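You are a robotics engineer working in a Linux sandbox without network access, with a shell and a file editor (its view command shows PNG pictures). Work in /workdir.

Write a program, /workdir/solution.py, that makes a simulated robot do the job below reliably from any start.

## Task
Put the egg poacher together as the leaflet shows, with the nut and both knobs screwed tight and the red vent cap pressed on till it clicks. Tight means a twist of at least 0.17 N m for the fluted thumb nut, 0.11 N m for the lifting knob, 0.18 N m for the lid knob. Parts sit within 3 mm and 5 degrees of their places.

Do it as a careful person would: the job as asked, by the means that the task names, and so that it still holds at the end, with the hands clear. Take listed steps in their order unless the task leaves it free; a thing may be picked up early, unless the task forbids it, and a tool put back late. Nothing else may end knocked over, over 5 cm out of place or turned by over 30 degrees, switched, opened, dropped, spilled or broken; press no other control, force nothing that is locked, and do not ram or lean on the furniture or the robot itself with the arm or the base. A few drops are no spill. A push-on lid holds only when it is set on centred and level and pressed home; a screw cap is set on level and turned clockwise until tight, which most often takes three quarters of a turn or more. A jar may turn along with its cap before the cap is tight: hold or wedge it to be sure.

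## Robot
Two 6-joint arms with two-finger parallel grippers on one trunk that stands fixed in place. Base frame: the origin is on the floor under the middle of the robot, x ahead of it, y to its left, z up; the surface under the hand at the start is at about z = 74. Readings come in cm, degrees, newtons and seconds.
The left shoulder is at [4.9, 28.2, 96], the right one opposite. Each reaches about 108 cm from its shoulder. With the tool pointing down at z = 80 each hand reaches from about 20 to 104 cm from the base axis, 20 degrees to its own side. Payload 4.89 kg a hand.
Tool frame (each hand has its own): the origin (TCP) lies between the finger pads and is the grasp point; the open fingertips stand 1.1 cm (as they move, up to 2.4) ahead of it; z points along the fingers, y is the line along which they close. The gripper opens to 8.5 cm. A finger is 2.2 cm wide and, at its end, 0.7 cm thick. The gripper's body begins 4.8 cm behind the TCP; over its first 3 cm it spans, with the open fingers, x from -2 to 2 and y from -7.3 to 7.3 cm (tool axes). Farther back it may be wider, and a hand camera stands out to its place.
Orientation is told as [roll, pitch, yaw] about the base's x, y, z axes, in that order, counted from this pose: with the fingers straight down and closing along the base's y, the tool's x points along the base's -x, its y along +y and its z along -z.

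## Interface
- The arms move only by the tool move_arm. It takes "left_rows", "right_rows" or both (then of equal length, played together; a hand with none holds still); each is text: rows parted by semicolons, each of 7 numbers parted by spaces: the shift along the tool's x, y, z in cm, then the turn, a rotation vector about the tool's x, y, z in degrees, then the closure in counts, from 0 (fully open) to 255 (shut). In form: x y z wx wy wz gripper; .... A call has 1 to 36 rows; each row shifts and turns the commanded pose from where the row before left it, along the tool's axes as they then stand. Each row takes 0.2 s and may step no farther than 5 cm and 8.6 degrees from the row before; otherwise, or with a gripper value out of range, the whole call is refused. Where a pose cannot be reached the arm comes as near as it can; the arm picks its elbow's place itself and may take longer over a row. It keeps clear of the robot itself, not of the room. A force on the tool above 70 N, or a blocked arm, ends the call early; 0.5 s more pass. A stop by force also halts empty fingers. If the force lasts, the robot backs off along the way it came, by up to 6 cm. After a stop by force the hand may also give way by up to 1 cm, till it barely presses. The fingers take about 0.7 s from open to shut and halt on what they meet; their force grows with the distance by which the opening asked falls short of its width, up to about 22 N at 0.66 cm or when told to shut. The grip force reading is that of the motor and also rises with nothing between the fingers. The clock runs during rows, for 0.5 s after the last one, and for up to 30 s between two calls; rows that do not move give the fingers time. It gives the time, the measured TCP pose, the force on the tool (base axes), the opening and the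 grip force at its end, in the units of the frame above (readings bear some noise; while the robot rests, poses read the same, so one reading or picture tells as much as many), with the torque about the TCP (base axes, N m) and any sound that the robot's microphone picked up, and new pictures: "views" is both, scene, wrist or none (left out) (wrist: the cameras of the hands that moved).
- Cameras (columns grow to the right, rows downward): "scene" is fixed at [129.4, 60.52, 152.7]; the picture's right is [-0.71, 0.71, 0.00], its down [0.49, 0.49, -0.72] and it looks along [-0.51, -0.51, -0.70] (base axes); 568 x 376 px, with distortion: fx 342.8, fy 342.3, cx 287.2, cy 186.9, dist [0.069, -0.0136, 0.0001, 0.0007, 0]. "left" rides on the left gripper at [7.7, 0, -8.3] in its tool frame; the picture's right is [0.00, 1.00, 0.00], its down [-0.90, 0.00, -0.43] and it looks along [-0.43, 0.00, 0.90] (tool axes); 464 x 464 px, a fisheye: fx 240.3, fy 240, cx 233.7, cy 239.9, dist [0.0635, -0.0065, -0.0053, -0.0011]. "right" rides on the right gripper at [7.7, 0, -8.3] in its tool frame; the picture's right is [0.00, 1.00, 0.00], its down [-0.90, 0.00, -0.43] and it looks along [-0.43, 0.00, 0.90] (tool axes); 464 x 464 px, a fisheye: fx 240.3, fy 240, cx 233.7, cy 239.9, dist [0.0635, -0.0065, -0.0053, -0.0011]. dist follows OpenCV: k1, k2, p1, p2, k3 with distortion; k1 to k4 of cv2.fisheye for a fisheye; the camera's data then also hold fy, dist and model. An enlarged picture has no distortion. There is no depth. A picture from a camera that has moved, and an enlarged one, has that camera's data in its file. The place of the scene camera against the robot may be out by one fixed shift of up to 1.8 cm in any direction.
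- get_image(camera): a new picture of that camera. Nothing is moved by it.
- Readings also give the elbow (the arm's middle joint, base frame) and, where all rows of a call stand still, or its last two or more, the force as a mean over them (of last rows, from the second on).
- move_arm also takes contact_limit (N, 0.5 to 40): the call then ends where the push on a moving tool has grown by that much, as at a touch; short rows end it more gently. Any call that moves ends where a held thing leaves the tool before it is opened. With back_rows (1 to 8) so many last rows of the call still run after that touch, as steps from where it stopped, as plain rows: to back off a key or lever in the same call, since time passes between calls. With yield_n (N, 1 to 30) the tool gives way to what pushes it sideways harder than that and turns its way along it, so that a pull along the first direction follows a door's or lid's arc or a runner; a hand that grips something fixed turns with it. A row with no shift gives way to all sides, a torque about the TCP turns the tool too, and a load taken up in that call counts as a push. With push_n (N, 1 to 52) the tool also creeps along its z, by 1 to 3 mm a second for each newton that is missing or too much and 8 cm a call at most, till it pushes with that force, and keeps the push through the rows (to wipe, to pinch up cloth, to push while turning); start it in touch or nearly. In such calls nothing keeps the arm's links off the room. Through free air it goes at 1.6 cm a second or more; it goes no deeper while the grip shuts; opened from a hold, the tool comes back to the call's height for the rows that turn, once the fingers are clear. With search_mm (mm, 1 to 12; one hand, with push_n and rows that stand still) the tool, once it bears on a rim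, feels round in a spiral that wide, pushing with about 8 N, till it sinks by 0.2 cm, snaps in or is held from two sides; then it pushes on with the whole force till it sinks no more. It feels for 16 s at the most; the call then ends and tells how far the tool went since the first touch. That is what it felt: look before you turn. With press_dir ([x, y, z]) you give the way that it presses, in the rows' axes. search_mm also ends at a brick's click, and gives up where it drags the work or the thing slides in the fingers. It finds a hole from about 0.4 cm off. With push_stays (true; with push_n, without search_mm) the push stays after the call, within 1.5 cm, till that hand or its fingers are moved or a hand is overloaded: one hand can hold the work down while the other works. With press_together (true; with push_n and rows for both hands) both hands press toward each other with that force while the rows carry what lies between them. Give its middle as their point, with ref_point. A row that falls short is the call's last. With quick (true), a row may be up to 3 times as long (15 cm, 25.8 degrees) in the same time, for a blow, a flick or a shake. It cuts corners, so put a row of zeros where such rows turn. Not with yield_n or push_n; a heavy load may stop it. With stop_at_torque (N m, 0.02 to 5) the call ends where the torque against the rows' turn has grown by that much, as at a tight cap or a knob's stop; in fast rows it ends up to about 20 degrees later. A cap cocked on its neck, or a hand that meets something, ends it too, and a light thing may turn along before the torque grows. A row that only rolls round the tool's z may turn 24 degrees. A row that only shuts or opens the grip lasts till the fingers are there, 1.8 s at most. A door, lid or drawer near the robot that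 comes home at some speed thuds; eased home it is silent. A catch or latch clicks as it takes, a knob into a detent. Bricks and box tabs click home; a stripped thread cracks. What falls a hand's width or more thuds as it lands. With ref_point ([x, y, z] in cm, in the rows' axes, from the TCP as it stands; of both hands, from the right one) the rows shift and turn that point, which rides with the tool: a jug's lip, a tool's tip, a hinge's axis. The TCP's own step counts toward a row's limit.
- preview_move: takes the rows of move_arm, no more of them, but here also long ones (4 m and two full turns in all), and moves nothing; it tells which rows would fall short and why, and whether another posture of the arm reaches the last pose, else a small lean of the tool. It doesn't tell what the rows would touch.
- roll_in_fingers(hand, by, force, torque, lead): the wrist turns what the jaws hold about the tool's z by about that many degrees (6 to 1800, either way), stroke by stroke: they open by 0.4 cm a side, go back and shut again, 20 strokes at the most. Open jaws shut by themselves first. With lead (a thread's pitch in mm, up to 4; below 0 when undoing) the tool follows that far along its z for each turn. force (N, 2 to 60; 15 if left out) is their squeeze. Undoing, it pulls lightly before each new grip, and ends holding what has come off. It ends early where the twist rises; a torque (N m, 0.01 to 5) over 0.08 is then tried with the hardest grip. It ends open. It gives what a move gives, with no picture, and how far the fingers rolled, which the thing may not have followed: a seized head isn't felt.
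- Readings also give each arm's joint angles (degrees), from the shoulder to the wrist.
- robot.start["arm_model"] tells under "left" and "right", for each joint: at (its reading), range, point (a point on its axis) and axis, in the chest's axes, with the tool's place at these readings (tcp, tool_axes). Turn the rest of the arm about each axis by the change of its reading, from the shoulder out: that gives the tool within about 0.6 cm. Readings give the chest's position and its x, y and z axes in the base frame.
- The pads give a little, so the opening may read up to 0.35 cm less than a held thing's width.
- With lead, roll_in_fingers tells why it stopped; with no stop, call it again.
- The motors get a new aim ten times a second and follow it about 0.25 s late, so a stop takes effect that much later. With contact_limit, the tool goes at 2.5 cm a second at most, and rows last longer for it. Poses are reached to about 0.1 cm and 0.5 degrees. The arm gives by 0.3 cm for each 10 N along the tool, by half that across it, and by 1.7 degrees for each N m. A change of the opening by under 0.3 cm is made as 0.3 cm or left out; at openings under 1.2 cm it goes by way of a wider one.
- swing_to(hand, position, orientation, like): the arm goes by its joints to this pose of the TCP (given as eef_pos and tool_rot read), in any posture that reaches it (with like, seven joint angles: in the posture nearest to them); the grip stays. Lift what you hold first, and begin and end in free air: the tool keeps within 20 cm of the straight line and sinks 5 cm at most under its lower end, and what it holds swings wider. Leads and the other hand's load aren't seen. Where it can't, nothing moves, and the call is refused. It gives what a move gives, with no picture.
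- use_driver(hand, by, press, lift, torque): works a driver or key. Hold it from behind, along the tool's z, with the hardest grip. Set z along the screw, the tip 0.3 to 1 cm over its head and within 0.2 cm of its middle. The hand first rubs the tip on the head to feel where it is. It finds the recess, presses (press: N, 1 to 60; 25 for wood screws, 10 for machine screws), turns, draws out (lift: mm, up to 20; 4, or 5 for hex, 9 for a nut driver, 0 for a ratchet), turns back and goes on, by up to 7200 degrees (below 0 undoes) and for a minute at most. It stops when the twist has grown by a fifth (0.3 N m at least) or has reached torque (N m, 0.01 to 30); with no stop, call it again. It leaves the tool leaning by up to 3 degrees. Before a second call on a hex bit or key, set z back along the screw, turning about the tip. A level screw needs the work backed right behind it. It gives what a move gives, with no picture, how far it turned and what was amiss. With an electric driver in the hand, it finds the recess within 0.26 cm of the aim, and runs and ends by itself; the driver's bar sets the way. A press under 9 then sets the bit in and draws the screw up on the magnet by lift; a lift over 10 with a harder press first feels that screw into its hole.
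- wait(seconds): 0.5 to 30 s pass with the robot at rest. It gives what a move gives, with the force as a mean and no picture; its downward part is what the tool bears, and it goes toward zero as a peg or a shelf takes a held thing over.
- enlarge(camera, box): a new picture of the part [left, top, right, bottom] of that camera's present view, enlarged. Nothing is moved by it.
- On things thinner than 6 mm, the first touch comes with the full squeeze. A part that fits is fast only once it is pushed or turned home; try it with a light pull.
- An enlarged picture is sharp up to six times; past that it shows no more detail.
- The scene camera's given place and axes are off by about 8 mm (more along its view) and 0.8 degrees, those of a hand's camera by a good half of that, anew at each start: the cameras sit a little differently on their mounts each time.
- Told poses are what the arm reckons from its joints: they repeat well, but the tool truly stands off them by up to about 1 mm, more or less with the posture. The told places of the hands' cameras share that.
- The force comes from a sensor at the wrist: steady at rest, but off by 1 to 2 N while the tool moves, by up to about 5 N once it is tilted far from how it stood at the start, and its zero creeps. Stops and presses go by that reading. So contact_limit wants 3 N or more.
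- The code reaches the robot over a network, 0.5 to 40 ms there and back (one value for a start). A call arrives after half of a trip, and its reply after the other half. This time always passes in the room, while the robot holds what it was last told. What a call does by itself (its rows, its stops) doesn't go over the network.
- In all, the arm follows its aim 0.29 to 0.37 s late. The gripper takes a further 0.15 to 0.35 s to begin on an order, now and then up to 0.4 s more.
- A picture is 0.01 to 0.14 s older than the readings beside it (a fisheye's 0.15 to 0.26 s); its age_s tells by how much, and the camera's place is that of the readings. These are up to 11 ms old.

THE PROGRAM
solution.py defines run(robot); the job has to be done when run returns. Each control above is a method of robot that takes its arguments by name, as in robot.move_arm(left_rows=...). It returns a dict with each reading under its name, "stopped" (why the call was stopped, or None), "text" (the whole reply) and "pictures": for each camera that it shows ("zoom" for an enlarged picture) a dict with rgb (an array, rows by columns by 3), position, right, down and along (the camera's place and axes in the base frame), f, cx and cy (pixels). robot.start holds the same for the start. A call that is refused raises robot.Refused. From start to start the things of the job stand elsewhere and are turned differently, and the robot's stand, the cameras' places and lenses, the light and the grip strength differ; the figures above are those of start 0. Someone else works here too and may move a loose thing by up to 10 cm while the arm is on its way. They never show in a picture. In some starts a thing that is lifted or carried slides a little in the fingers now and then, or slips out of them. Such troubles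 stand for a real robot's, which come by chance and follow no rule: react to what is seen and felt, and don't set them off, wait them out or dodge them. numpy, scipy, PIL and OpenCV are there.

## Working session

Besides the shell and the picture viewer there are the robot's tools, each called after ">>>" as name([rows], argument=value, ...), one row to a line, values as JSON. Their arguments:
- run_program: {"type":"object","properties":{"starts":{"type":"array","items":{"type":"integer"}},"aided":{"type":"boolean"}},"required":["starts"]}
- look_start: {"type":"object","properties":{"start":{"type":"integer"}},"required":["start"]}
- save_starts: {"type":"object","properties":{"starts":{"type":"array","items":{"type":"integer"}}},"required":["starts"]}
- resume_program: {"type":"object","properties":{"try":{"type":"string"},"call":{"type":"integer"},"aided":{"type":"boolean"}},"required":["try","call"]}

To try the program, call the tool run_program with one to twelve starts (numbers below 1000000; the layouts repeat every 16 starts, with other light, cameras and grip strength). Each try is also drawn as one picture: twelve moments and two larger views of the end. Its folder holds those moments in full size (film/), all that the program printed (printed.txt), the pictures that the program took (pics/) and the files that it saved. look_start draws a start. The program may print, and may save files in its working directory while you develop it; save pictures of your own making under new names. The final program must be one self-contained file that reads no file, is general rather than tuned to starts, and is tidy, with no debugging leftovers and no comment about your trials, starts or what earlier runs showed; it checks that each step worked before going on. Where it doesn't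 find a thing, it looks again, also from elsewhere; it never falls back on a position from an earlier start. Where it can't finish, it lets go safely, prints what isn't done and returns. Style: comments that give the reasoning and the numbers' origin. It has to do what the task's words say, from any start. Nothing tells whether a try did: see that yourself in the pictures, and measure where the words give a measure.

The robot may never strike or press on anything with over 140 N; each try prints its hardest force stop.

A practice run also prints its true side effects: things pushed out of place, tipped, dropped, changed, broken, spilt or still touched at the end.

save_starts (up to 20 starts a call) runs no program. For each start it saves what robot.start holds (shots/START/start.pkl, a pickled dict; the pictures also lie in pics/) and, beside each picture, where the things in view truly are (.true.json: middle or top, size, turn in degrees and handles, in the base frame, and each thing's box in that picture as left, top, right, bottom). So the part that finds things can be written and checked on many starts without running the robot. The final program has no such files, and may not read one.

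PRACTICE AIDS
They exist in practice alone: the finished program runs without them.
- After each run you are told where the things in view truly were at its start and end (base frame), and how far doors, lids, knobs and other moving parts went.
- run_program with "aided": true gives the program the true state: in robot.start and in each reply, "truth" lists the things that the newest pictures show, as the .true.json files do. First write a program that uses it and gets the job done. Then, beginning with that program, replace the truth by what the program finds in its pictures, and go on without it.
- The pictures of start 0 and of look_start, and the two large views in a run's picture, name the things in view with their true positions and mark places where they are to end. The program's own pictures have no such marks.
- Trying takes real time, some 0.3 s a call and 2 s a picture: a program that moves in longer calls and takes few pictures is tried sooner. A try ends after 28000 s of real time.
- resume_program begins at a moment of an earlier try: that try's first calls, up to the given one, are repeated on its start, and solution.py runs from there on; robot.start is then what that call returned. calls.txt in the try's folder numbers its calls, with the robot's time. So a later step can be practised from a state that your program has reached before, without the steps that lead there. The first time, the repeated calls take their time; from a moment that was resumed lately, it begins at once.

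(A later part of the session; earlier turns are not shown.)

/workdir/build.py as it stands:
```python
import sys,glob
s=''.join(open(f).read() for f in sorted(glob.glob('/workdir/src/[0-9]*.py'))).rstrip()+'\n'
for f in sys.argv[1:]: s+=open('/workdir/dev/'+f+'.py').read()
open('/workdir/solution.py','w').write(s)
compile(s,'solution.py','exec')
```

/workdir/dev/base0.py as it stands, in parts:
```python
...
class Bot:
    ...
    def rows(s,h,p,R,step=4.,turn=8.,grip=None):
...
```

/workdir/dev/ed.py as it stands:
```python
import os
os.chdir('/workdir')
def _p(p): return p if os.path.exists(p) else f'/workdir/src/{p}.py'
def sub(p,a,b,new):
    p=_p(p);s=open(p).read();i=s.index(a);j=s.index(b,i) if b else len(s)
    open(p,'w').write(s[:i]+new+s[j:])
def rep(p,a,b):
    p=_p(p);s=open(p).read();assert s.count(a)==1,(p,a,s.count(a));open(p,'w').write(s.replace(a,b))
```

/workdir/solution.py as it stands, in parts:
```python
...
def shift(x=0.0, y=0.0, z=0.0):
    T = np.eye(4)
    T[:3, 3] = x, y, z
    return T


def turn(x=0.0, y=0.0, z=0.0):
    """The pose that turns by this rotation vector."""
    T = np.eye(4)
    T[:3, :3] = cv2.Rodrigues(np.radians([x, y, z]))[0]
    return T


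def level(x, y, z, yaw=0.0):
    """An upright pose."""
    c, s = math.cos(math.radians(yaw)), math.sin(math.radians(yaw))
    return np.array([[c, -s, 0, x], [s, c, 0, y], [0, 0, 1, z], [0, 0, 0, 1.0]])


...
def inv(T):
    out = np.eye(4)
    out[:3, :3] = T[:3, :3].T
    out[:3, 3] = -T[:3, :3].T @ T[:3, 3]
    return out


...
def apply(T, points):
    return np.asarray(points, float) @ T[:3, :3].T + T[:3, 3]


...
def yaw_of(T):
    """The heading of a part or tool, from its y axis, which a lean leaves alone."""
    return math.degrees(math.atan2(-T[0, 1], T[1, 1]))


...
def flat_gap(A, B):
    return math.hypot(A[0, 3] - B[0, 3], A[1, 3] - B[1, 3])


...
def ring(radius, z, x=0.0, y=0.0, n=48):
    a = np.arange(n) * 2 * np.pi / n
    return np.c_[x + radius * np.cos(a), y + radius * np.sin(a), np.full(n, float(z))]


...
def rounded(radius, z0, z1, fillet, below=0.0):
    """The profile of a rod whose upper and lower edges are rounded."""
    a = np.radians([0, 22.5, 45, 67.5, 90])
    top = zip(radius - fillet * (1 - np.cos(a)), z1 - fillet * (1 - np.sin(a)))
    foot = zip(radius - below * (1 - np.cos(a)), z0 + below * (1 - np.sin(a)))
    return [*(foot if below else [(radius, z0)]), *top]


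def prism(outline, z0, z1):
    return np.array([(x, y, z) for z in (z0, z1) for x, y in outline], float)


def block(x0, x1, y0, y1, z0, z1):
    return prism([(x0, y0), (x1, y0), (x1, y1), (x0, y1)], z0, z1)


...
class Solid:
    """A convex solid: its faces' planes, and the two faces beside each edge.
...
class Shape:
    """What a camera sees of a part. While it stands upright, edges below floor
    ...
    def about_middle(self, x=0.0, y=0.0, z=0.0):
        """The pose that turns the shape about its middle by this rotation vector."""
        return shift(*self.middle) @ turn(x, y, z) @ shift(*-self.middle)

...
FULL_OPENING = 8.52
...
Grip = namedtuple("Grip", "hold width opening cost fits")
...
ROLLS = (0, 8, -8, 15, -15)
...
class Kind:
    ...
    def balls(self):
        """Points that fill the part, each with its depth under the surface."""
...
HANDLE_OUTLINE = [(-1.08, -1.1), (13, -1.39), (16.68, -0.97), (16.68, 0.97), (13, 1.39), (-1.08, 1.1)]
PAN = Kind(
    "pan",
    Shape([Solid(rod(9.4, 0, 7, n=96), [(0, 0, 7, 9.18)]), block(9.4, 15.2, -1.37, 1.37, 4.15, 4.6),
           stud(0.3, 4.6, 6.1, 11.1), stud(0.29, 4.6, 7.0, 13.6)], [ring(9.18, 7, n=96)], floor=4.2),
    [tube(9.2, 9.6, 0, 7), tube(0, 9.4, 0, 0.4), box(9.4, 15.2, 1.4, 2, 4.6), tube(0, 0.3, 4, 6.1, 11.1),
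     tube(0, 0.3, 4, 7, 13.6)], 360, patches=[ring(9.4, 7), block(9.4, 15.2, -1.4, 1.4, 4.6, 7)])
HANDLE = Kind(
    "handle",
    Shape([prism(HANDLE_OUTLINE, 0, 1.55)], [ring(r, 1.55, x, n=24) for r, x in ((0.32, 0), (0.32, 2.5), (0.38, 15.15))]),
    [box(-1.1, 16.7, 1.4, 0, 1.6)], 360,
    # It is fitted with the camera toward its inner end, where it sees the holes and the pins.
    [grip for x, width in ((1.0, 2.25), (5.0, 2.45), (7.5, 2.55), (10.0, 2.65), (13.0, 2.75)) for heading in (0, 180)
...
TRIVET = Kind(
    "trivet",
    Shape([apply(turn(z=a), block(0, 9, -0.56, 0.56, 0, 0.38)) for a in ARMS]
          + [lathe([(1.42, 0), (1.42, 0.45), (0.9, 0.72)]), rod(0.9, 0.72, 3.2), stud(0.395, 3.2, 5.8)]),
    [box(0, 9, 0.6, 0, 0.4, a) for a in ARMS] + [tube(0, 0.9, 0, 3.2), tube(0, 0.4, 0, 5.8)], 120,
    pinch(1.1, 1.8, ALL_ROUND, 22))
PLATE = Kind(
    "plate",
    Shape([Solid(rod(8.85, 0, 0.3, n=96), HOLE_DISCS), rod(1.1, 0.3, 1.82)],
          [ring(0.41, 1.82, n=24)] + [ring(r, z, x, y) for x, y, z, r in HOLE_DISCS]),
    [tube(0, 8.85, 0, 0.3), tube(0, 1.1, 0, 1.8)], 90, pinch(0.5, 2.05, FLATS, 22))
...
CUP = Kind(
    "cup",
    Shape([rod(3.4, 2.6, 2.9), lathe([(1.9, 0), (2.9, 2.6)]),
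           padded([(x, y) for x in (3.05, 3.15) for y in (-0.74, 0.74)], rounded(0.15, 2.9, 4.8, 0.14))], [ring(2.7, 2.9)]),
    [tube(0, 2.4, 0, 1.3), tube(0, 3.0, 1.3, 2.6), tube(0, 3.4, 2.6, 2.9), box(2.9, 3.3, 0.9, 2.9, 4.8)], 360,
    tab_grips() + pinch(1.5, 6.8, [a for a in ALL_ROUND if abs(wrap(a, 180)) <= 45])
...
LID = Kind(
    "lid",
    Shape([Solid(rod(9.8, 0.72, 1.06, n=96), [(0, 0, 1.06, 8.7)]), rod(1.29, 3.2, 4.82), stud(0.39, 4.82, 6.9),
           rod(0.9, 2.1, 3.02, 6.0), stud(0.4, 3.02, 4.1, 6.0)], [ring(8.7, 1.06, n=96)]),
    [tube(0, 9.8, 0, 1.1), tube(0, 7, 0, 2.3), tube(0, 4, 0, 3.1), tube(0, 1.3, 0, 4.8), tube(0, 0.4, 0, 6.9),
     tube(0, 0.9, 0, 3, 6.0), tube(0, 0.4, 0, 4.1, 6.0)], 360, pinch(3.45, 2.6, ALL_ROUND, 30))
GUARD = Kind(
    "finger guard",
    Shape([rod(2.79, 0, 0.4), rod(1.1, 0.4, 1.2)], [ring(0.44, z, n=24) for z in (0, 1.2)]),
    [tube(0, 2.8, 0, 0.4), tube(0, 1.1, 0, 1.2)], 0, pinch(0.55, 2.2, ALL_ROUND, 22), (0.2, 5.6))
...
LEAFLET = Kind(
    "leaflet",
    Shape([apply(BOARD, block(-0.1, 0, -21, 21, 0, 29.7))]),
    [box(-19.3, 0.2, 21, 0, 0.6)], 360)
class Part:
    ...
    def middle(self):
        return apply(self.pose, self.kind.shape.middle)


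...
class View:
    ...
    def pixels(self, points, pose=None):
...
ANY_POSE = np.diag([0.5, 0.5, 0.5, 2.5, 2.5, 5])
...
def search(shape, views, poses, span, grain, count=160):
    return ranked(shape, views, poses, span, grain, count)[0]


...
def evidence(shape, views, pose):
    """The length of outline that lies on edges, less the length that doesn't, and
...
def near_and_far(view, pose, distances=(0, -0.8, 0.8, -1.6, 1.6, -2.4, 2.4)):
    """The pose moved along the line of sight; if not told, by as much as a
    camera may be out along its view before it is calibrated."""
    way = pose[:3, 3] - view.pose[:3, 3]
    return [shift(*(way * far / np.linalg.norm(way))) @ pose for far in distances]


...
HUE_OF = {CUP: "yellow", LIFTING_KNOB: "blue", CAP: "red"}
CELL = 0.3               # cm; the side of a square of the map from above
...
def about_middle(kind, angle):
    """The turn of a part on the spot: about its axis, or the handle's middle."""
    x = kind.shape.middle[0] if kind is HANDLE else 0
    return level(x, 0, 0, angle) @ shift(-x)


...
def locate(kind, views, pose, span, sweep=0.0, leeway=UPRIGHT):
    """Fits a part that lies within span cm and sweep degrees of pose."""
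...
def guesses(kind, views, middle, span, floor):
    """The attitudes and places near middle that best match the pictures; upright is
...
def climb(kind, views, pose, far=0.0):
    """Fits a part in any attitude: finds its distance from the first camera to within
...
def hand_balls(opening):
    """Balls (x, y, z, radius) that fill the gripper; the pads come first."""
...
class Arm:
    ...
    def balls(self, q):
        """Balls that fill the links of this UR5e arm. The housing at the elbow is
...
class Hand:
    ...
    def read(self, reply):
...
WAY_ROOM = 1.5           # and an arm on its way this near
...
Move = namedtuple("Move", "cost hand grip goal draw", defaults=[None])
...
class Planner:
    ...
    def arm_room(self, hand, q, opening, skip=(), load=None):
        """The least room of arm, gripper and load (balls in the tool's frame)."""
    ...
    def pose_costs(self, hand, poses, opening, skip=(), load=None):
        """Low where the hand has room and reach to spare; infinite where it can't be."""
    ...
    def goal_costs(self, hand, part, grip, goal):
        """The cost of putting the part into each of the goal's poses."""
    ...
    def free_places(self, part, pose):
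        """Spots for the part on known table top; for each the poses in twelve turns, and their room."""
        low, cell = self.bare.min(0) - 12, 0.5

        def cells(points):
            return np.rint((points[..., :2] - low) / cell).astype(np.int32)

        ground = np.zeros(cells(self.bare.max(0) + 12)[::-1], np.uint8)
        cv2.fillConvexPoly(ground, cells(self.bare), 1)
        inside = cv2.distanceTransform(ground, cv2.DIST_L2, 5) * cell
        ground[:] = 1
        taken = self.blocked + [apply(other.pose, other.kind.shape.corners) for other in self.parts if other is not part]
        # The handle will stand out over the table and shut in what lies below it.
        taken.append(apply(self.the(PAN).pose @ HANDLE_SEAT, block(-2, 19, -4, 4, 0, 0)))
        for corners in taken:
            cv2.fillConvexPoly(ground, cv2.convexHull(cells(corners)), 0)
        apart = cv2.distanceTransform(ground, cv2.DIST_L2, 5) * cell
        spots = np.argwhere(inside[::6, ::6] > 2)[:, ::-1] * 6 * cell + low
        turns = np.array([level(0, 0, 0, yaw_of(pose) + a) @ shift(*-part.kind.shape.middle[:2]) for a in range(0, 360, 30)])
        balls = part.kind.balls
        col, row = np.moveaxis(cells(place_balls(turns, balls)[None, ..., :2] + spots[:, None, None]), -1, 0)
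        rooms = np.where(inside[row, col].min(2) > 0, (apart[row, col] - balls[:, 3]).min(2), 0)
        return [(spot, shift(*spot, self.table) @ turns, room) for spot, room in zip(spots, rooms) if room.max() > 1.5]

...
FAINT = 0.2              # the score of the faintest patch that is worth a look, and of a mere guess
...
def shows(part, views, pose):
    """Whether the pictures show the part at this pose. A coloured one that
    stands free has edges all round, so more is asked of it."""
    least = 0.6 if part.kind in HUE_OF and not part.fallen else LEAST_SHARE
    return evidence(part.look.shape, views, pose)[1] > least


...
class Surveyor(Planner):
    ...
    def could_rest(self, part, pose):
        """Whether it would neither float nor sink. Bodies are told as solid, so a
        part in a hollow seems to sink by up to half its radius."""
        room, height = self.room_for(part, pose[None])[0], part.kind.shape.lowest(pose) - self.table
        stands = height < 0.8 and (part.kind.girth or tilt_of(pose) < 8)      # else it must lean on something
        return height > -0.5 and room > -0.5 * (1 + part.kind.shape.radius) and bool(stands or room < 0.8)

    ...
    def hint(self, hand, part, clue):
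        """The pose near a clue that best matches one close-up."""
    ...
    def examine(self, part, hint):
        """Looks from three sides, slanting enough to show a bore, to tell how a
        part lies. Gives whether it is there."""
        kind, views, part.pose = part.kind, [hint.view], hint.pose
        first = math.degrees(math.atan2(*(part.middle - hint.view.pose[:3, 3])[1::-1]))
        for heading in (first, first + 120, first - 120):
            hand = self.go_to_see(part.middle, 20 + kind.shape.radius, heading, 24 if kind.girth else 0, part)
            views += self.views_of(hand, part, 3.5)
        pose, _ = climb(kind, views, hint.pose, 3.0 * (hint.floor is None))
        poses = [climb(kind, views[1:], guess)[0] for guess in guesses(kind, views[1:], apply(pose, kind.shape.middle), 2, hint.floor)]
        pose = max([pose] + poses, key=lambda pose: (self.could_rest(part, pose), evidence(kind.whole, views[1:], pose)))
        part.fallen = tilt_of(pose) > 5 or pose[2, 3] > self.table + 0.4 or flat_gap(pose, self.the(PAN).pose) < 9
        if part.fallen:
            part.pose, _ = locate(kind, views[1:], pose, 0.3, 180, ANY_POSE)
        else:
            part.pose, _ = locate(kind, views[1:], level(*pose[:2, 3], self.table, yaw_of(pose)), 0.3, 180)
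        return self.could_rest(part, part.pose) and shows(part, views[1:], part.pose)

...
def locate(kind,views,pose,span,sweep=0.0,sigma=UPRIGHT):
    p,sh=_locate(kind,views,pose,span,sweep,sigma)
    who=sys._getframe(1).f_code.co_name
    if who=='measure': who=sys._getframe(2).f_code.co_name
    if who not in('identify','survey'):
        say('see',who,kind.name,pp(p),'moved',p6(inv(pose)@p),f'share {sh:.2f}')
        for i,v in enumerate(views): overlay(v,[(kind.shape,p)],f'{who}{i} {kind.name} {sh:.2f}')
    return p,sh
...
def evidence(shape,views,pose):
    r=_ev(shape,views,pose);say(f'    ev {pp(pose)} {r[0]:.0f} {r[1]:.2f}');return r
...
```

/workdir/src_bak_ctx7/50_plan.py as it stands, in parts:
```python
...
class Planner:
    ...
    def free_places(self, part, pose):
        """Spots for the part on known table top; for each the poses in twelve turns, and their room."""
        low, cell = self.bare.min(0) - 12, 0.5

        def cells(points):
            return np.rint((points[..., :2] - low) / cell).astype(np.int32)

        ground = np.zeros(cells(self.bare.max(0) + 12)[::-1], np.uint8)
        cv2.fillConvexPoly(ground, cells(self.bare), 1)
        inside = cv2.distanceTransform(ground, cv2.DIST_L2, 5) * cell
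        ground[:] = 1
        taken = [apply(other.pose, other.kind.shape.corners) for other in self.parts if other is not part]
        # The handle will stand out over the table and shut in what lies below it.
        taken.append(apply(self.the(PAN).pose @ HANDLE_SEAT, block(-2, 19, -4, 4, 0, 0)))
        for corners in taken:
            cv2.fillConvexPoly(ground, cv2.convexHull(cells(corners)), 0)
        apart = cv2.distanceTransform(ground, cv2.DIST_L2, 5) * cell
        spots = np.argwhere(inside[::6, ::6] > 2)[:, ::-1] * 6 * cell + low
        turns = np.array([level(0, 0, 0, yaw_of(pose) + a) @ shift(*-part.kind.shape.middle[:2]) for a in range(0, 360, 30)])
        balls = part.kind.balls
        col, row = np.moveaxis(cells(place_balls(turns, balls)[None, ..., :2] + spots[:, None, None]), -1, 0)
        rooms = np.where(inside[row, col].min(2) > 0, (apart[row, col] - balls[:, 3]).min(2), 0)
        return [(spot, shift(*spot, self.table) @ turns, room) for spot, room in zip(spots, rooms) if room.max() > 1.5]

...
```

```bash
cd /workdir && cat src/35_find.py src/40_arm.py; awk 'length>120{print FILENAME":"FNR": "length}' src/*.py | wc -l; python3 -m pyflakes --version; python3 -m pycodestyle --version
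```

```text
# ----------------------------------------------------------------------------
# Finding parts: first by colour and size from above, then by their edges
# ----------------------------------------------------------------------------

# Redness and yellowness against those of the wooden table, as View.tones measures them.
HUES = {"table": (0, 0), "grey": (-0.31, -0.12), "yellow": (-0.12, 0.37), "blue": (-0.74, -0.45), "red": (0.82, -0.09)}
HUE_OF = {CUP: "yellow", LIFTING_KNOB: "blue", CAP: "red"}
CELL = 0.3               # cm; the side of a square of the map from above
GRAIN = 0.15             # the wood is up to this much lighter or darker than its mean, as a logarithm
WIDEST_LOOK = 48         # degrees from straight down; farther out the parts' sides hide their tops

Sighting = namedtuple("Sighting", "score kind pose")


def about_middle(kind, angle):
    """The turn of a part on the spot: about its axis, or the handle's middle."""
    x = kind.shape.middle[0] if kind is HANDLE else 0
    return level(x, 0, 0, angle) @ shift(-x)


@lru_cache(maxsize=None)
def stencils(kind):
    """A part's widest level from above: its height, and for each turn that
    matters the turn, the cells that the part covers and a band around them."""
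    top = kind.shape.solids[0].corners[:, 2].max()
    solids = [s for s in kind.shape.solids if abs(s.corners[:, 2].max() - top) < 0.1]
    half = math.ceil((kind.shape.radius + 2) / CELL)
    angles = {HANDLE: range(0, 180, 6), TRIVET: range(0, 120, 6), PLATE: range(0, 90, 10)}.get(kind, [0])
    result = []
    for angle in angles:
        pose = shift(-kind.shape.middle[0] * (kind is HANDLE)) @ about_middle(kind, angle)
        cover = np.zeros((2 * half + 1,) * 2, np.uint8)
        for solid in solids:
            corners = np.rint(apply(pose, solid.corners)[:, :2] / CELL * 0.97).astype(np.int32) + half
            cv2.fillConvexPoly(cover, cv2.convexHull(corners), 1)
        for x, y, _, radius in HOLE_DISCS * (kind is PLATE):
            cv2.circle(cover, np.rint(apply(pose, (x, y, 0))[:2] / CELL).astype(int) + half, round(radius / CELL), 0, -1)
        away = cv2.distanceTransform(1 - cover, cv2.DIST_L2, 3) * CELL
        band = (away > 0.5) & (away < 1.4)
        result.append((pose, (cover / cover.sum()).astype(np.float32), (band / band.sum()).astype(np.float32)))
    return top, result


class HueMap:
    """A picture's colours, sorted into the known hues and redrawn from above.
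    What the known parts cover is left out."""

    def __init__(self, view, table, known=()):
        self.view, self.table = view, table
        self.free = np.ones(view.rgb.shape[:2], np.float32)
        for solid, pose in view.blinds + [(solid, part.pose) for part in known for solid in part.kind.shape.solids]:
            corners = view.pixels(apply(pose, solid.corners))
            if view.inside(corners).any():
                outline = cv2.convexHull(corners.astype(np.int32))
                cv2.fillConvexPoly(self.free, outline, 0)
                cv2.polylines(self.free, [outline], True, 0, 5 if known else 1)
        reach = (view.pose[2, 3] - table) * math.tan(math.radians(WIDEST_LOOK))
        self.xs, self.ys = (np.arange(c - reach, c + reach, CELL) for c in view.pose[:2, 3])
        tones, inside, free = self.redrawn(0)
        # The table is the reddest of the large things in view.
        colours = tones[inside & free, 1:]
        self.wood = np.median(colours[colours[:, 0] > np.percentile(colours[:, 0], 35)], 0)

    def redrawn(self, height):
        """For each cell of the level at this height: its tones, whether it is in the picture, and whether it is free."""
        points = np.stack([*np.meshgrid(self.xs, self.ys), np.full((len(self.ys), len(self.xs)), self.table + height)], -1)
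        uv = self.view.pixels(points)
        return sample(self.view.tones, uv), self.view.inside(uv), sample(self.free, uv) > 0.9

    def patches(self, kind, height, fallen):
        """The cells that may show this part, and those that may lie around it."""
        tones, inside, free = self.redrawn(height)
        nearest = np.argmin([np.linalg.norm(tones[..., 1:] - self.wood - hue, axis=2) for hue in HUES.values()], 0)
        own, table = ((nearest == list(HUES).index(name)) & inside & free for name in (HUE_OF.get(kind, "grey"), "table"))
        if not fallen:
            return own, table
        if kind in HUE_OF:
            return own, ~own
        if not kind.girth:
            return own, table | inside & ~free
        # Chrome mirrors the wood, and the table's gloss is grey too. But a small
        # part stands out from what is around it by more than the grain does.
        brightness = (40 * tones[..., 0]).astype(np.uint8)
        odd = np.clip(cv2.absdiff(brightness, cv2.medianBlur(brightness, 25)) / 40 / GRAIN - 1, 0, 1) * free
        return odd * inside, (1 - odd) * inside

    def sightings(self, kind, count, fallen=False):
        """The likeliest places of a part: its own hue with table all round it.
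        A fallen one may also lie beside other parts or, if it is coloured, on them."""
        height, turns = stencils(kind)
        own, around = np.float32(self.patches(kind, height, fallen))
        scores = np.array([cv2.filter2D(own, -1, cover, borderType=cv2.BORDER_CONSTANT)
                           * cv2.filter2D(around, -1, band, borderType=cv2.BORDER_CONSTANT) for _, cover, band in turns])
        best, found = scores.max(0), []
        for _ in range(count):
            row, col = np.unravel_index(best.argmax(), best.shape)
            pose = shift(self.xs[col], self.ys[row], self.table) @ turns[scores[:, row, col].argmax()][0]
            found.append(Sighting(float(best[row, col]), kind, pose))
            cv2.circle(best, (int(col), int(row)), round(max(1.5 * kind.shape.radius, 3) / CELL), 0, -1)
        return found


def locate(kind, views, pose, span, sweep=0.0, leeway=UPRIGHT):
    """Fits a part that lies within span cm and sweep degrees of pose."""
    shape, leeway = kind.shape, leeway if kind.period or tilt_of(pose) > 45 else leeway[:, :-1]
    grain = max(span / 14, shape.radius / 45)
    # Long or three-armed things meet no edge until their turn is nearly right.
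    turns = np.arange(-12, 13, 3) if sweep and kind in (HANDLE, TRIVET, PLATE, HANDLED_PAN, FILLED_PLATE) else [0]
    found = search(shape, views, [pose @ about_middle(kind, a) for a in turns], span, grain)
    # Where little of the part shows, the search may be misled by what stands around it.
    searched, kept = fit(shape, views, found, leeway), fit(shape, views, pose, leeway)
    pose, share = searched if searched[1] > kept[1] + 0.03 else kept
    if grain > 0.15:         # so coarse a search may have laid one edge of a rim on the other
        finer = fit(shape, views, search(shape, views, [pose], 0.45, 0.05), leeway, (3, 2.5))
        pose, share = finer if finer[1] > share else (pose, share)
    if not (sweep > 12 and kind.period):
        return pose, share
    if kind is HANDLE:      # only its holes tell its two ends apart
        turned = [pose @ about_middle(kind, 180)] * (sweep >= 180)
    else:
        half = min(sweep, kind.period / 2)
        sectors = np.array_split(np.linspace(-half, half, math.ceil(half) + 1), math.ceil(half / 20))
        turned = [search(kind.marks, views, [pose @ turn(z=a) for a in sector], shape.radius / 70, shape.radius / 70, 80)
                  for sector in sectors]
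    fits = [(pose, share)] + [fit(shape, views, p, leeway) for p in turned]
    return max(fits, key=lambda result: result[1] + agreement(kind.marks, views, result[0]))


def identify(kind, view, pose):
    """Fits a sighting in a picture whose camera may be uncalibrated."""
    pose = search(kind.shape, [view], near_and_far(view, pose), 1.5, max(0.1, kind.shape.radius / 45), 80)
    return locate(kind, [view], pose, 0.8, 180, ANY_HEIGHT)


def attitudes(kind):
    """The turns about its middle in which a part may land. A wide one falls flat
    or onto something; a small one may lie any way up, and its spin hardly shows."""
    tilts = range(0, 181, 30) if kind.girth else (0, 15, 30, 45)
    spins = [0] if kind.girth or kind is LID else range(0, min(kind.period, 180), 6)
    turns = []
    for tilt, spin in itertools.product(tilts, spins):
        for way in np.linspace(0, 2 * np.pi, max(1, round(16 * math.sin(math.radians(tilt)))), endpoint=False):
            turns.append(kind.shape.about_middle(tilt * math.cos(way), tilt * math.sin(way)) @ kind.shape.about_middle(z=spin))
    return turns


def coarse_grain(kind):
    return float(np.clip(kind.shape.radius / 8, 0.15, 0.5))


def guesses(kind, views, middle, span, floor):
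    """The attitudes and places near middle that best match the pictures; upright is
    always among them. floor is the level on which the part rests, or None if not known."""
    poses = [shift(*middle - kind.shape.middle) @ attitude for attitude in attitudes(kind)]
    if floor is not None:
        poses = [kind.shape.resting(pose, floor) for pose in poses]
    found = ranked(kind.whole, views, poses, span, coarse_grain(kind), 80)
    return found[:6 if kind.girth else 3] + [min(found, key=lambda pose: round(tilt_of(pose)))]


def climb(kind, views, pose, far=0.0):
    """Fits a part in any attitude: finds its distance from the first camera to within
    far cm, and then follows the edges uphill in ever smaller steps of height and turn."""
    shape, grain = kind.whole, coarse_grain(kind)
    pose = search(shape, views, near_and_far(views[0], pose, np.arange(-far, far + 0.1, 2 * grain)), 2 * grain, grain, 80)
    for step in np.maximum(grain * np.array([1, 1, 0.7, 0.7, 0.5, 0.3, 0.2]), 0.06):
        turns = np.vstack([np.eye(3), -np.eye(3)]) * math.degrees(1.5 * step / shape.radius)
        poses = [raised(pose, z) for z in (0, step, -step)] + [pose @ shape.about_middle(*t) for t in turns]
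        pose = search(shape, views, poses, 2 * step, step, 80)
    return fit(shape, views, pose, ANY_POSE)


def find_leaflet(views, table):
    """The leaflet stands between the arms and faces away from the robot."""
    poses = [level(x, y, table, yaw) for x in range(30, 85, 12) for y in range(-24, 37, 12) for yaw in (-6, 0, 6)]
    pose = search(LEAFLET.shape, views, poses, 9, 1.0, 60)
    return search(LEAFLET.shape, views, [pose @ turn(z=a) for a in range(-6, 7)], 2, 0.4)


# ----------------------------------------------------------------------------
# An arm's reach and bulk
# ----------------------------------------------------------------------------

CAMERA_PLACE = np.array([7.7, 0, -8.3])          # in the tool's frame, as stated
UP = np.array([0.0, 0.0, 1.0])
PAD_BALLS = 24


@lru_cache(maxsize=64)
def hand_balls(opening):
    """Balls (x, y, z, radius) that fill the gripper; the pads come first."""
    tip, y = tip_ahead(opening), opening / 2
    pads = [(x, s * (y + 0.35), tip - z, 0.36) for s in (1, -1) for x in (-0.78, -0.26, 0.26, 0.78) for z in (0.34, 0.9, 1.5)]
    finger = [(x, y + 0.75, tip - z, 0.65) for x in (-0.45, 0.45) for z in (1.6, 2.4, 3.2)]
    finger += [(x, y + 1.5, tip - 4.8, 1.4) for x in (-0.6, 0.6)] + [(0, y / 2 + 3.4, -4.9, 1.9), (0, 4.6, -7.2, 2.2)]
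    body = [(0, 0, -8.7, 3.9), (0, 0, -12, 4.3), (8.2, 0, -9.5, 2.3), (5.5, 0, -11, 1.5)]
    return np.array(pads + [(x, s * y, z, r) for s in (1, -1) for x, y, z, r in finger] + body)


@lru_cache(maxsize=64)
def hand_solids(opening):
    """What the gripper hides of its own camera's view."""
    tip, y = tip_ahead(opening), opening / 2
    pad = block(-1.1, 1.1, y, y + 0.7, tip - 3.75, tip)
    back = np.vstack([block(-0.9, 0.9, y + 0.6, y + 1.4, tip - 1.0, tip - 0.8), block(-1.3, 1.3, y, y + 1.7, tip - 4.8, tip - 3.8)])
    link = np.vstack([block(-1.9, 1.9, y + 0.1, y + 3.1, tip - 4.0, tip - 3.9), block(-2, 2, 0.6, 6.8, -8, -7)])
    return [Solid(s * [1, side, 1]) for s in (pad, back, link) for side in (1, -1)] + [Solid(block(-3.4, 3.4, -4, 4, -12, -4.8))]


class Arm:
    """The elbow-up posture of an arm, solved in closed form. A posture is six
    angles (radians): heading, upper arm from upright, elbow, wrist pitch from
    level, wrist swing, and the tool's roll from the arm's heading."""

    def __init__(self, model, chest):
        points, axes = np.array(model["point"]), np.array(model["axis"])
        self.shoulder = apply(chest, points[0])
        side = (points - points[0]) @ axes[1]
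        flat = points - np.outer(side, axes[1])
        self.inward = np.sign(side[1])
        self.offset = side[5]
        self.upper, self.fore = np.linalg.norm(flat[3] - flat[1]), np.linalg.norm(flat[4] - flat[3])
        self.wrist = abs((points[6] - points[5]) @ axes[5])
        self.spare = 0.0             # cm; grows if the arm touches something after all
        self.length = abs((np.array(model["tcp"]) - points[5]) @ axes[6])

    def solve(self, poses):
        """Postures for these poses, and which of them are within reach."""
        tool_x, tool_z = poses[..., :3, 0], poses[..., :3, 2]
        w = poses[..., :3, 3] - self.length * tool_z - self.shoulder
        out = np.maximum(np.hypot(w[..., 0], w[..., 1]), 20)
        heading = np.arctan2(w[..., 1], w[..., 0]) - np.arcsin(self.offset / out)
        ahead, left = self.plane(heading)
        pitch = np.arctan2(-(tool_z * ahead).sum(-1), -tool_z[..., 2])
        swing = np.arcsin(np.clip((tool_z * left).sum(-1), -1, 1))
        link = np.cos(pitch)[..., None] * ahead - np.sin(pitch)[..., None] * UP
        roll = np.arctan2(-(tool_x * np.cross(link, tool_z)).sum(-1), -(tool_x * link).sum(-1))
        r, z = ((w - self.wrist * link) * ahead).sum(-1), (w - self.wrist * link)[..., 2]
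        elbow = np.arccos(np.clip((r * r + z * z - self.upper ** 2 - self.fore ** 2) / (2 * self.upper * self.fore), -1, 1))
        lift = np.arctan2(r, z) - np.arctan2(self.fore * np.sin(elbow), self.upper + self.fore * np.cos(elbow))
        # Well inside the joints' ranges: elbow 2 to 164, roll up to 175 degrees.
        ok = (elbow > math.radians(11)) & (elbow < math.radians(155)) & (abs(roll) < math.radians(166))
        return np.stack([heading, lift, elbow, pitch, swing, roll], -1), ok

    @staticmethod
    def plane(heading):
        c, s = np.cos(heading), np.sin(heading)
        return np.stack([c, s, 0 * c], -1), np.stack([-s, c, 0 * c], -1)

    def links(self, q):
        heading, lift, elbow, pitch, swing, roll = (q[..., k, None] for k in range(6))
        ahead, left = self.plane(heading[..., 0])
        bend = self.shoulder + self.upper * (np.sin(lift) * ahead + np.cos(lift) * UP)
        wrist = bend + self.fore * (np.sin(lift + elbow) * ahead + np.cos(lift + elbow) * UP)
        link = np.cos(pitch) * ahead - np.sin(pitch) * UP
        tool_z = np.sin(swing) * left - np.cos(swing) * np.cross(link, left)
        tool_x = -np.cos(roll) * link - np.sin(roll) * np.cross(link, tool_z)
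        return left, bend, wrist, wrist + self.offset * left + self.wrist * link, tool_x, tool_z

    def poses(self, q):
        *_, head, tool_x, tool_z = self.links(q)
        T = np.zeros(q.shape[:-1] + (4, 4))
        T[..., :3, :] = np.stack([tool_x, np.cross(tool_z, tool_x), tool_z, head + self.length * tool_z], -1)
        T[..., 3, 3] = 1
        return T

    def balls(self, q):
        """Balls that fill the links of this UR5e arm. The housing at the elbow is
        its bulkiest piece, and the one that comes nearest to the leaflet."""
        left, bend, wrist, head, _, tool_z = self.links(q)
        side = self.inward * left
        housing = bend + (self.shoulder - bend) * 3 / self.upper
        runs = [(self.shoulder + 13.9 * side, bend + 13.9 * side, 5.3, 5.3, 18), (housing + 10 * side, housing + 17 * side, 8.3, 8.3, 4),
                (bend, bend + 8 * side, 6.9, 6.9, 3), (bend + side, wrist + side, 6.3, 4.8, 12),
                (wrist - 1.5 * side, wrist + 13.4 * side, 5, 5, 5), (wrist + 13.4 * side, head, 5, 5, 4),
                (head - 2 * tool_z, head + 9 * tool_z, 4.8, 4.5, 4)]
        points = [a + (b - a) * t for a, b, *_, n in runs for t in np.linspace(0, 1, n)]
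        return np.stack(points, -2), np.concatenate([np.linspace(*run[2:]) for run in runs]) + self.spare
37
python3.13: No module named pyflakes
python3.13: No module named pycodestyle
```

```bash
cd /workdir && awk 'length>120{print FILENAME":"FNR": "$0}' src/*.py; python3 build.py; python3 - <<'EOF'
import ast,re,collections
s=open('/workdir/solution.py').read();t=ast.parse(s)
uses=collections.Counter()
for n in ast.walk(t):
    if isinstance(n,ast.Name) and isinstance(n.ctx,ast.Load): uses[n.id]+=1
    if isinstance(n,ast.Attribute) and isinstance(n.ctx,ast.Load): uses[n.attr]+=1
for n in ast.walk(t):
    if isinstance(n,(ast.FunctionDef,ast.ClassDef)) and not uses[n.name] and not n.name.startswith('__'): print('unused def',n.name)
    if isinstance(n,ast.Attribute) and isinstance(n.ctx,ast.Store) and not uses[n.attr]: print('unused attr',n.attr)
    if isinstance(n,(ast.Import,ast.ImportFrom)):
        for a in n.names:
            if not uses[a.asname or a.name]: print('unused import',a.name)
    if isinstance(n,ast.FunctionDef):
        st={x.id for x in ast.walk(n) if isinstance(x,ast.Name) and isinstance(x.ctx,ast.Store)}|{a.arg for a in n.args.args}
        ld={x.id for x in ast.walk(n) if isinstance(x,ast.Name) and isinstance(x.ctx,ast.Load)}
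        for v in st-ld-{'_','self'}: print('unused local',n.name,v)
for n in t.body:
    if isinstance(n,ast.Assign):
        for x in ast.walk(n):
            if isinstance(x,ast.Name) and isinstance(x.ctx,ast.Store) and not uses[x.id]: print('unused const',x.id)
EOF
```

```text
src/20_shape.py:133:     return np.array([1, x, 0, (z0 + z1) / 2, (r0 + r1) / 2 if r0 else 0, (r1 - r0) / 2 if r0 else r1, 99, (z1 - z0) / 2]), 0
src/25_parts.py:72:             grips.append(Grip(hold, width, min(width + 1.6, FULL_OPENING), cost + abs(lean) / 50 + 1 - depth + 2 * aside ** 2, False))
src/25_parts.py:129:     Shape([prism(HANDLE_OUTLINE, 0, 1.55)], [ring(r, 1.55, x, n=24) for r, x in ((0.32, 0), (0.32, 2.5), (0.38, 15.15))]),
src/25_parts.py:133:      for grip in pinch(0.3, width, [heading], 27 if heading == 0 and 4 < x < 11 else -1, x, ROLLS, cost=abs(x - 5) / 5)])
src/25_parts.py:163:            padded([(x, y) for x in (3.05, 3.15) for y in (-0.74, 0.74)], rounded(0.15, 2.9, 4.8, 0.14))], [ring(2.7, 2.9)]),
src/25_parts.py:166:     + pinch(3.2, 0.4, (90, 270), x=3.1, cost=0.5) + pinch(3.1, 1.8, (0, 180), x=3.1, rolls=ROLLS, cost=0.5), (2.75, 6.8))
src/25_parts.py:259: COUNTS = {PAN: 1, LID: 1, PLATE: 1, TRIVET: 1, HANDLE: 1, CUP: 4, GUARD: 1, LID_KNOB: 1, NUT: 1, LIFTING_KNOB: 1, CAP: 1}
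src/30_view.py:240:             rows.append((((uv - now) * normals).sum(1), np.array([((m - now) * normals).sum(1) / 0.01 for m in moved]).T))
src/35_find.py:37:             cv2.circle(cover, np.rint(apply(pose, (x, y, 0))[:2] / CELL).astype(int) + half, round(radius / CELL), 0, -1)
src/35_find.py:65:         """For each cell of the level at this height: its tones, whether it is in the picture, and whether it is free."""
src/35_find.py:66:         points = np.stack([*np.meshgrid(self.xs, self.ys), np.full((len(self.ys), len(self.xs)), self.table + height)], -1)
src/35_find.py:74:         own, table = ((nearest == list(HUES).index(name)) & inside & free for name in (HUE_OF.get(kind, "grey"), "table"))
src/35_find.py:93:                            * cv2.filter2D(around, -1, band, borderType=cv2.BORDER_CONSTANT) for _, cover, band in turns])
src/35_find.py:123:         turned = [search(kind.marks, views, [pose @ turn(z=a) for a in sector], shape.radius / 70, shape.radius / 70, 80)
src/35_find.py:143:             turns.append(kind.shape.about_middle(tilt * math.cos(way), tilt * math.sin(way)) @ kind.shape.about_middle(z=spin))
src/35_find.py:165:     pose = search(shape, views, near_and_far(views[0], pose, np.arange(-far, far + 0.1, 2 * grain)), 2 * grain, grain, 80)
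src/40_arm.py:14:     pads = [(x, s * (y + 0.35), tip - z, 0.36) for s in (1, -1) for x in (-0.78, -0.26, 0.26, 0.78) for z in (0.34, 0.9, 1.5)]
src/40_arm.py:26:     back = np.vstack([block(-0.9, 0.9, y + 0.6, y + 1.4, tip - 1.0, tip - 0.8), block(-1.3, 1.3, y, y + 1.7, tip - 4.8, tip - 3.8)])
src/40_arm.py:28:     return [Solid(s * [1, side, 1]) for s in (pad, back, link) for side in (1, -1)] + [Solid(block(-3.4, 3.4, -4, 4, -12, -4.8))]
src/40_arm.py:60:         elbow = np.arccos(np.clip((r * r + z * z - self.upper ** 2 - self.fore ** 2) / (2 * self.upper * self.fore), -1, 1))
src/40_arm.py:94:         runs = [(self.shoulder + 13.9 * side, bend + 13.9 * side, 5.3, 5.3, 18), (housing + 10 * side, housing + 17 * side, 8.3, 8.3, 4),
src/50_plan.py:161:         taken = self.blocked + [apply(other.pose, other.kind.shape.corners) for other in self.parts if other is not part]
src/50_plan.py:168:         turns = np.array([level(0, 0, 0, yaw_of(pose) + a) @ shift(*-part.kind.shape.middle[:2]) for a in range(0, 360, 30)])
src/50_plan.py:185:                 moves += [Move(c, hand, grip, p) for c, p in zip(costs + np.maximum(4 - rooms[free], 0) / 3, poses[free]) if c < np.inf]
src/50_plan.py:332:         others = [(other.arm.balls(other.posture), hand_balls(FULL_OPENING)[-4:], other.pose) for other in self.hands if other is not hand]
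src/50_plan.py:355:                 vias = [self.lifted_posture(hand, shift(*self.random.normal(0, 7, 2)) @ pose, self.random.uniform(0, 30))
src/50_plan.py:375:             needed = np.minimum(WAY_ROOM, np.min([a + 0.15 * np.maximum(d - 2, 0) for a, d in zip(at_ends, from_ends)], 0))
src/60_work.py:96:             costs = self.pose_costs(hand, poses, FULL_OPENING, [part]) + [abs(a) / 150 + abs(b - lean) / 30 for a, b in angles]
src/60_work.py:100:             options += [(cost + flat_gap(hand.pose, pose) / 100, hand, pose) for cost, pose in zip(costs, poses) if np.isfinite(cost)]
src/60_work.py:166:         corners = np.vstack([apply(part.pose, part.kind.shape.corners)[:, :2] for part in self.parts if part.kind is not LEAFLET])
src/60_work.py:177:                 poses = np.array([self.viewpoint(hand, part.middle, heading + a, lean, distance * k) for a, lean, k in orbit])
src/60_work.py:256:             clues += [Clue(min(score, 0.6), apply(landing, kind.shape.middle), 2.5) for landing in landings if score > FAINT]
src/60_work.py:283:         poses = [climb(kind, views[1:], guess)[0] for guess in guesses(kind, views[1:], apply(pose, kind.shape.middle), 2, hint.floor)]
src/60_work.py:284:         pose = max([pose] + poses, key=lambda pose: (self.could_rest(part, pose), evidence(kind.whole, views[1:], pose)))
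src/70_fit.py:79:             turned = [hand.pose @ turn(y=swing, z=spin) @ inv(hold) for swing in steps[abs(steps) < 15] for spin in steps[abs(steps) < 5]]
src/80_job.py:308:             # Dropped over the pan, the trivet may land in its place, where a search could hardly tell it from the floor.
src/80_job.py:327:         options = [(self.goal_costs(hand, part, grip, goal).max() + grip.cost + flat_gap(hand.pose, part.pose) / 50, hand, grip)
unused const _
unused const _
unused const CAMERA_PLACE
```

```bash
cd /workdir && cp solution.py /tmp/before_tidy.py && python3 - <<'EOF'
exec(open('/workdir/dev/ed.py').read())
rep('20_shape','''    return np.array([1, x, 0, (z0 + z1) / 2, (r0 + r1) / 2 if r0 else 0, (r1 - r0) / 2 if r0 else r1, 99, (z1 - z0) / 2]), 0''',
'''    radius, half_wall = ((r0 + r1) / 2, (r1 - r0) / 2) if r0 else (0, r1)
    return np.array([1, x, 0, (z0 + z1) / 2, radius, half_wall, 99, (z1 - z0) / 2]), 0''')
rep('25_parts','''            grips.append(Grip(hold, width, min(width + 1.6, FULL_OPENING), cost + abs(lean) / 50 + 1 - depth + 2 * aside ** 2, False))''',
'''            awkward = abs(lean) / 50 + 1 - depth + 2 * aside ** 2
            grips.append(Grip(hold, width, min(width + 1.6, FULL_OPENING), cost + awkward, False))''')
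rep('25_parts','''    Shape([prism(HANDLE_OUTLINE, 0, 1.55)], [ring(r,''','''    Shape([prism(HANDLE_OUTLINE, 0, 1.55)],
          [ring(r,''')
rep('25_parts','''-1, x, ROLLS, cost=abs(x - 5) / 5)])''','''-1, x, ROLLS,
                       cost=abs(x - 5) / 5)])''')
rep('25_parts','''rounded(0.15, 2.9, 4.8, 0.14))], [ring(2.7, 2.9)]),''','''rounded(0.15, 2.9, 4.8, 0.14))],
          [ring(2.7, 2.9)]),''')
rep('25_parts','''rolls=ROLLS, cost=0.5), (2.75, 6.8))''','''rolls=ROLLS, cost=0.5),
    (2.75, 6.8))''')
rep('25_parts','''COUNTS = {PAN: 1, LID: 1, PLATE: 1, TRIVET: 1, HANDLE: 1, CUP: 4, GUARD''','''# The leaflet's list of parts, the largest first.
COUNTS = {PAN: 1, LID: 1, PLATE: 1, TRIVET: 1, HANDLE: 1, CUP: 4,
          GUARD''')
rep('30_view','''            rows.append((((uv - now) * normals).sum(1), np.array([((m - now) * normals).sum(1) / 0.01 for m in moved]).T))''',
'''            slopes = np.array([((m - now) * normals).sum(1) / 0.01 for m in moved]).T
            rows.append((((uv - now) * normals).sum(1), slopes))''')
rep('35_find','''            cv2.circle(cover, np.rint(apply(pose, (x, y, 0))[:2] / CELL).astype(int) + half, round(radius / CELL), 0, -1)''',
'''            middle = np.rint(apply(pose, (x, y, 0))[:2] / CELL).astype(int) + half
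            cv2.circle(cover, middle, round(radius / CELL), 0, -1)''')
rep('35_find','''        """For each cell of the level at this height: its tones, whether it is in the picture, and whether it is free."""
        points = np.stack([*np.meshgrid(self.xs, self.ys), np.full((len(self.ys), len(self.xs)), self.table + height)], -1)
        uv = self.view.pixels(points)''','''        """For each cell of the level at this height: its tones, whether it is in the picture, and whether free."""
        x, y = np.meshgrid(self.xs, self.ys)
        uv = self.view.pixels(np.stack([x, y, np.full(x.shape, self.table + height)], -1))''')
rep('35_find','''& inside & free for name in (HUE_OF''','''& inside & free
                      for name in (HUE_OF''')
rep('35_find','''borderType=cv2.BORDER_CONSTANT) for _, cover, band in turns])''','''borderType=cv2.BORDER_CONSTANT)
                           for _, cover, band in turns])''')
rep('35_find','''        turned = [search(kind.marks, views, [pose @ turn(z=a) for a in sector], shape.radius / 70, shape.radius / 70, 80)
                  for sector in sectors]''','''        fine = shape.radius / 70
        turned = [search(kind.marks, views, [pose @ turn(z=a) for a in sector], fine, fine, 80) for sector in sectors]''')
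rep('35_find','''            turns.append(kind.shape.about_middle(tilt * math.cos(way), tilt * math.sin(way)) @ kind.shape.about_middle(z=spin))''',
'''            tipped = kind.shape.about_middle(tilt * math.cos(way), tilt * math.sin(way))
            turns.append(tipped @ kind.shape.about_middle(z=spin))''')
rep('35_find','''    pose = search(shape, views, near_and_far(views[0], pose, np.arange(-far, far + 0.1, 2 * grain)), 2 * grain, grain, 80)''',
'''    poses = near_and_far(views[0], pose, np.arange(-far, far + 0.1, 2 * grain))
    pose = search(shape, views, poses, 2 * grain, grain, 80)''')
rep('40_arm','''CAMERA_PLACE = np.array([7.7, 0, -8.3])          # in the tool's frame, as stated
''','')
rep('40_arm','''0.36) for s in (1, -1) for x in (-0.78''','''0.36)
            for s in (1, -1) for x in (-0.78''')
rep('40_arm','''tip - 0.8), block(-1.3''','''tip - 0.8),
                      block(-1.3''')
rep('40_arm','''    return [Solid(s * [1, side, 1]) for s in (pad, back, link) for side in (1, -1)] + [Solid(block(-3.4, 3.4, -4, 4, -12, -4.8))]''',
'''    body = block(-3.4, 3.4, -4, 4, -12, -4.8)
    return [Solid(s * [1, side, 1]) for s in (pad, back, link) for side in (1, -1)] + [Solid(body)]''')
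rep('40_arm','''        elbow = np.arccos(np.clip((r * r + z * z - self.upper ** 2 - self.fore ** 2) / (2 * self.upper * self.fore), -1, 1))''',
'''        cosine = (r * r + z * z - self.upper ** 2 - self.fore ** 2) / (2 * self.upper * self.fore)
        elbow = np.arccos(np.clip(cosine, -1, 1))''')
sub('40_arm','        runs = [(self.shoulder','        points = [a + (b - a)','''        # Each run of balls: its two ends, the radii there, and how many.
        runs = [(self.shoulder + 13.9 * side, bend + 13.9 * side, 5.3, 5.3, 18),
                (housing + 10 * side, housing + 17 * side, 8.3, 8.3, 4),
                (bend, bend + 8 * side, 6.9, 6.9, 3),
                (bend + side, wrist + side, 6.3, 4.8, 12),
                (wrist - 1.5 * side, wrist + 13.4 * side, 5, 5, 5),
                (wrist + 13.4 * side, head, 5, 5, 4),
                (head - 2 * tool_z, head + 9 * tool_z, 4.8, 4.5, 4)]
''')
rep('50_plan','''        taken = self.blocked + [apply(other.pose, other.kind.shape.corners) for other in self.parts if other is not part]''',
'''        taken = [apply(other.pose, other.kind.shape.corners) for other in self.parts if other is not part]''')
rep('50_plan','''        for corners in taken:''','''        for corners in self.blocked + taken:''')
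rep('50_plan','''        turns = np.array([level(0, 0, 0, yaw_of(pose) + a) @ shift(*-part.kind.shape.middle[:2]) for a in range(0, 360, 30)])''',
'''        centred = shift(*-part.kind.shape.middle[:2])
        turns = np.array([level(0, 0, 0, yaw_of(pose) + a) @ centred for a in range(0, 360, 30)])''')
rep('50_plan','''                moves += [Move(c, hand, grip, p) for c, p in zip(costs + np.maximum(4 - rooms[free], 0) / 3, poses[free]) if c < np.inf]''',
'''                costs += np.maximum(4 - rooms[free], 0) / 3
                moves += [Move(c, hand, grip, p) for c, p in zip(costs, poses[free]) if c < np.inf]''')
rep('50_plan','''        others = [(other.arm.balls(other.posture), hand_balls(FULL_OPENING)[-4:], other.pose) for other in self.hands if other is not hand]

        def room(q):
            least = self.arm_room(hand, q, opening, skip, load)
            (theirs, radii), bulk, pose = others[0]
            theirs, radii = np.vstack([theirs, apply(pose, bulk[:, :3]), pose[:3, 3]]), np.r_[radii, bulk[:, 3], 7]
''','''        other = next(other for other in self.hands if other is not hand)
        (theirs, radii), bulk = other.arm.balls(other.posture), hand_balls(FULL_OPENING)[-4:]
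        theirs = np.vstack([theirs, apply(other.pose, bulk[:, :3]), other.pose[:3, 3]])
        radii = np.r_[radii, bulk[:, 3], 7]      # the last ball holds the open fingers

        def room(q):
            least = self.arm_room(hand, q, opening, skip, load)
''')
rep('50_plan','''@ pose, self.random.uniform(0, 30))
                        for pose in (start, goal)]''','''@ pose,
                                            self.random.uniform(0, 30)) for pose in (start, goal)]''')
rep('50_plan','''            needed = np.minimum(WAY_ROOM, np.min([a + 0.15 * np.maximum(d - 2, 0) for a, d in zip(at_ends, from_ends)], 0))''',
'''            needed = np.min([a + 0.15 * np.maximum(d - 2, 0) for a, d in zip(at_ends, from_ends)], 0)
            needed = np.minimum(needed, WAY_ROOM)''')
rep('60_work','''            costs = self.pose_costs(hand, poses, FULL_OPENING, [part]) + [abs(a) / 150 + abs(b - lean) / 30 for a, b in angles]''',
'''            costs = self.pose_costs(hand, poses, FULL_OPENING, [part])
            costs += [abs(a) / 150 + abs(b - lean) / 30 for a, b in angles]''')
rep('60_work','''hand, pose) for cost, pose in zip(costs, poses) if np.isfinite(cost)]''','''hand, pose)
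                        for cost, pose in zip(costs, poses) if np.isfinite(cost)]''')
rep('60_work','''[:, :2] for part in self.parts if part.kind is not LEAFLET])''','''[:, :2]
                             for part in self.parts if part.kind is not LEAFLET])''')
rep('60_work','''distance * k) for a, lean, k in orbit])''','''distance * k)
                                  for a, lean, k in orbit])''')
rep('60_work','''2.5) for landing in landings if score > FAINT]''','''2.5)
                      for landing in landings if score > FAINT]''')
rep('60_work','''        poses = [climb(kind, views[1:], guess)[0] for guess in guesses(kind, views[1:], apply(pose, kind.shape.middle), 2, hint.floor)]
        pose = max([pose] + poses, key=lambda pose: (self.could_rest(part, pose), evidence(kind.whole, views[1:], pose)))''',
'''        views, middle = views[1:], apply(pose, kind.shape.middle)
        poses = [climb(kind, views, guess)[0] for guess in guesses(kind, views, middle, 2, hint.floor)]
        pose = max([pose] + poses, key=lambda pose: (self.could_rest(part, pose), evidence(kind.whole, views, pose)))''')
rep('60_work','locate(kind, views[1:], pose, 0.3, 180, ANY_POSE)','locate(kind, views, pose, 0.3, 180, ANY_POSE)')
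rep('60_work','locate(kind, views[1:], level(','locate(kind, views, level(')
rep('60_work','shows(part, views[1:], part.pose)','shows(part, views, part.pose)')
rep('70_fit','''@ inv(hold) for swing in steps''','''@ inv(hold)
                      for swing in steps''')
rep('80_job','''            # Dropped over the pan, the trivet may land in its place, where a search could hardly tell it from the floor.''',
'''            # A trivet dropped over the pan may land in its place, where a search could hardly tell it from the floor.''')
rep('80_job','''        options = [(self.goal_costs(hand, part, grip, goal).max() + grip.cost + flat_gap(hand.pose, part.pose) / 50, hand, grip)
                   for hand in self.hands for grip in goal.grips]''','''        options = [(self.goal_costs(hand, part, grip, goal).max() + grip.cost + flat_gap(hand.pose, part.pose) / 50,
                    hand, grip) for hand in self.hands for grip in goal.grips]''')
EOF
awk 'length>120{print FILENAME":"FNR": "$0}' src/*.py; grep -rn CAMERA_PLACE dev/*.py | head -3; python3 build.py; head -20 solution.py
```

```text
import copy
import itertools
import math
from collections import namedtuple
from contextlib import suppress
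from functools import cached_property, lru_cache

import cv2
import numpy as np
from scipy.spatial import ConvexHull
from scipy.spatial.transform import Rotation


# ----------------------------------------------------------------------------
# Poses: 4x4 matrices in the base frame; lengths in cm, angles in degrees
# ----------------------------------------------------------------------------

# The tool's axes at roll = pitch = yaw = 0, as the interface defines them.
TOOL_DOWN = np.diag([-1.0, 1.0, -1.0, 1.0])
```

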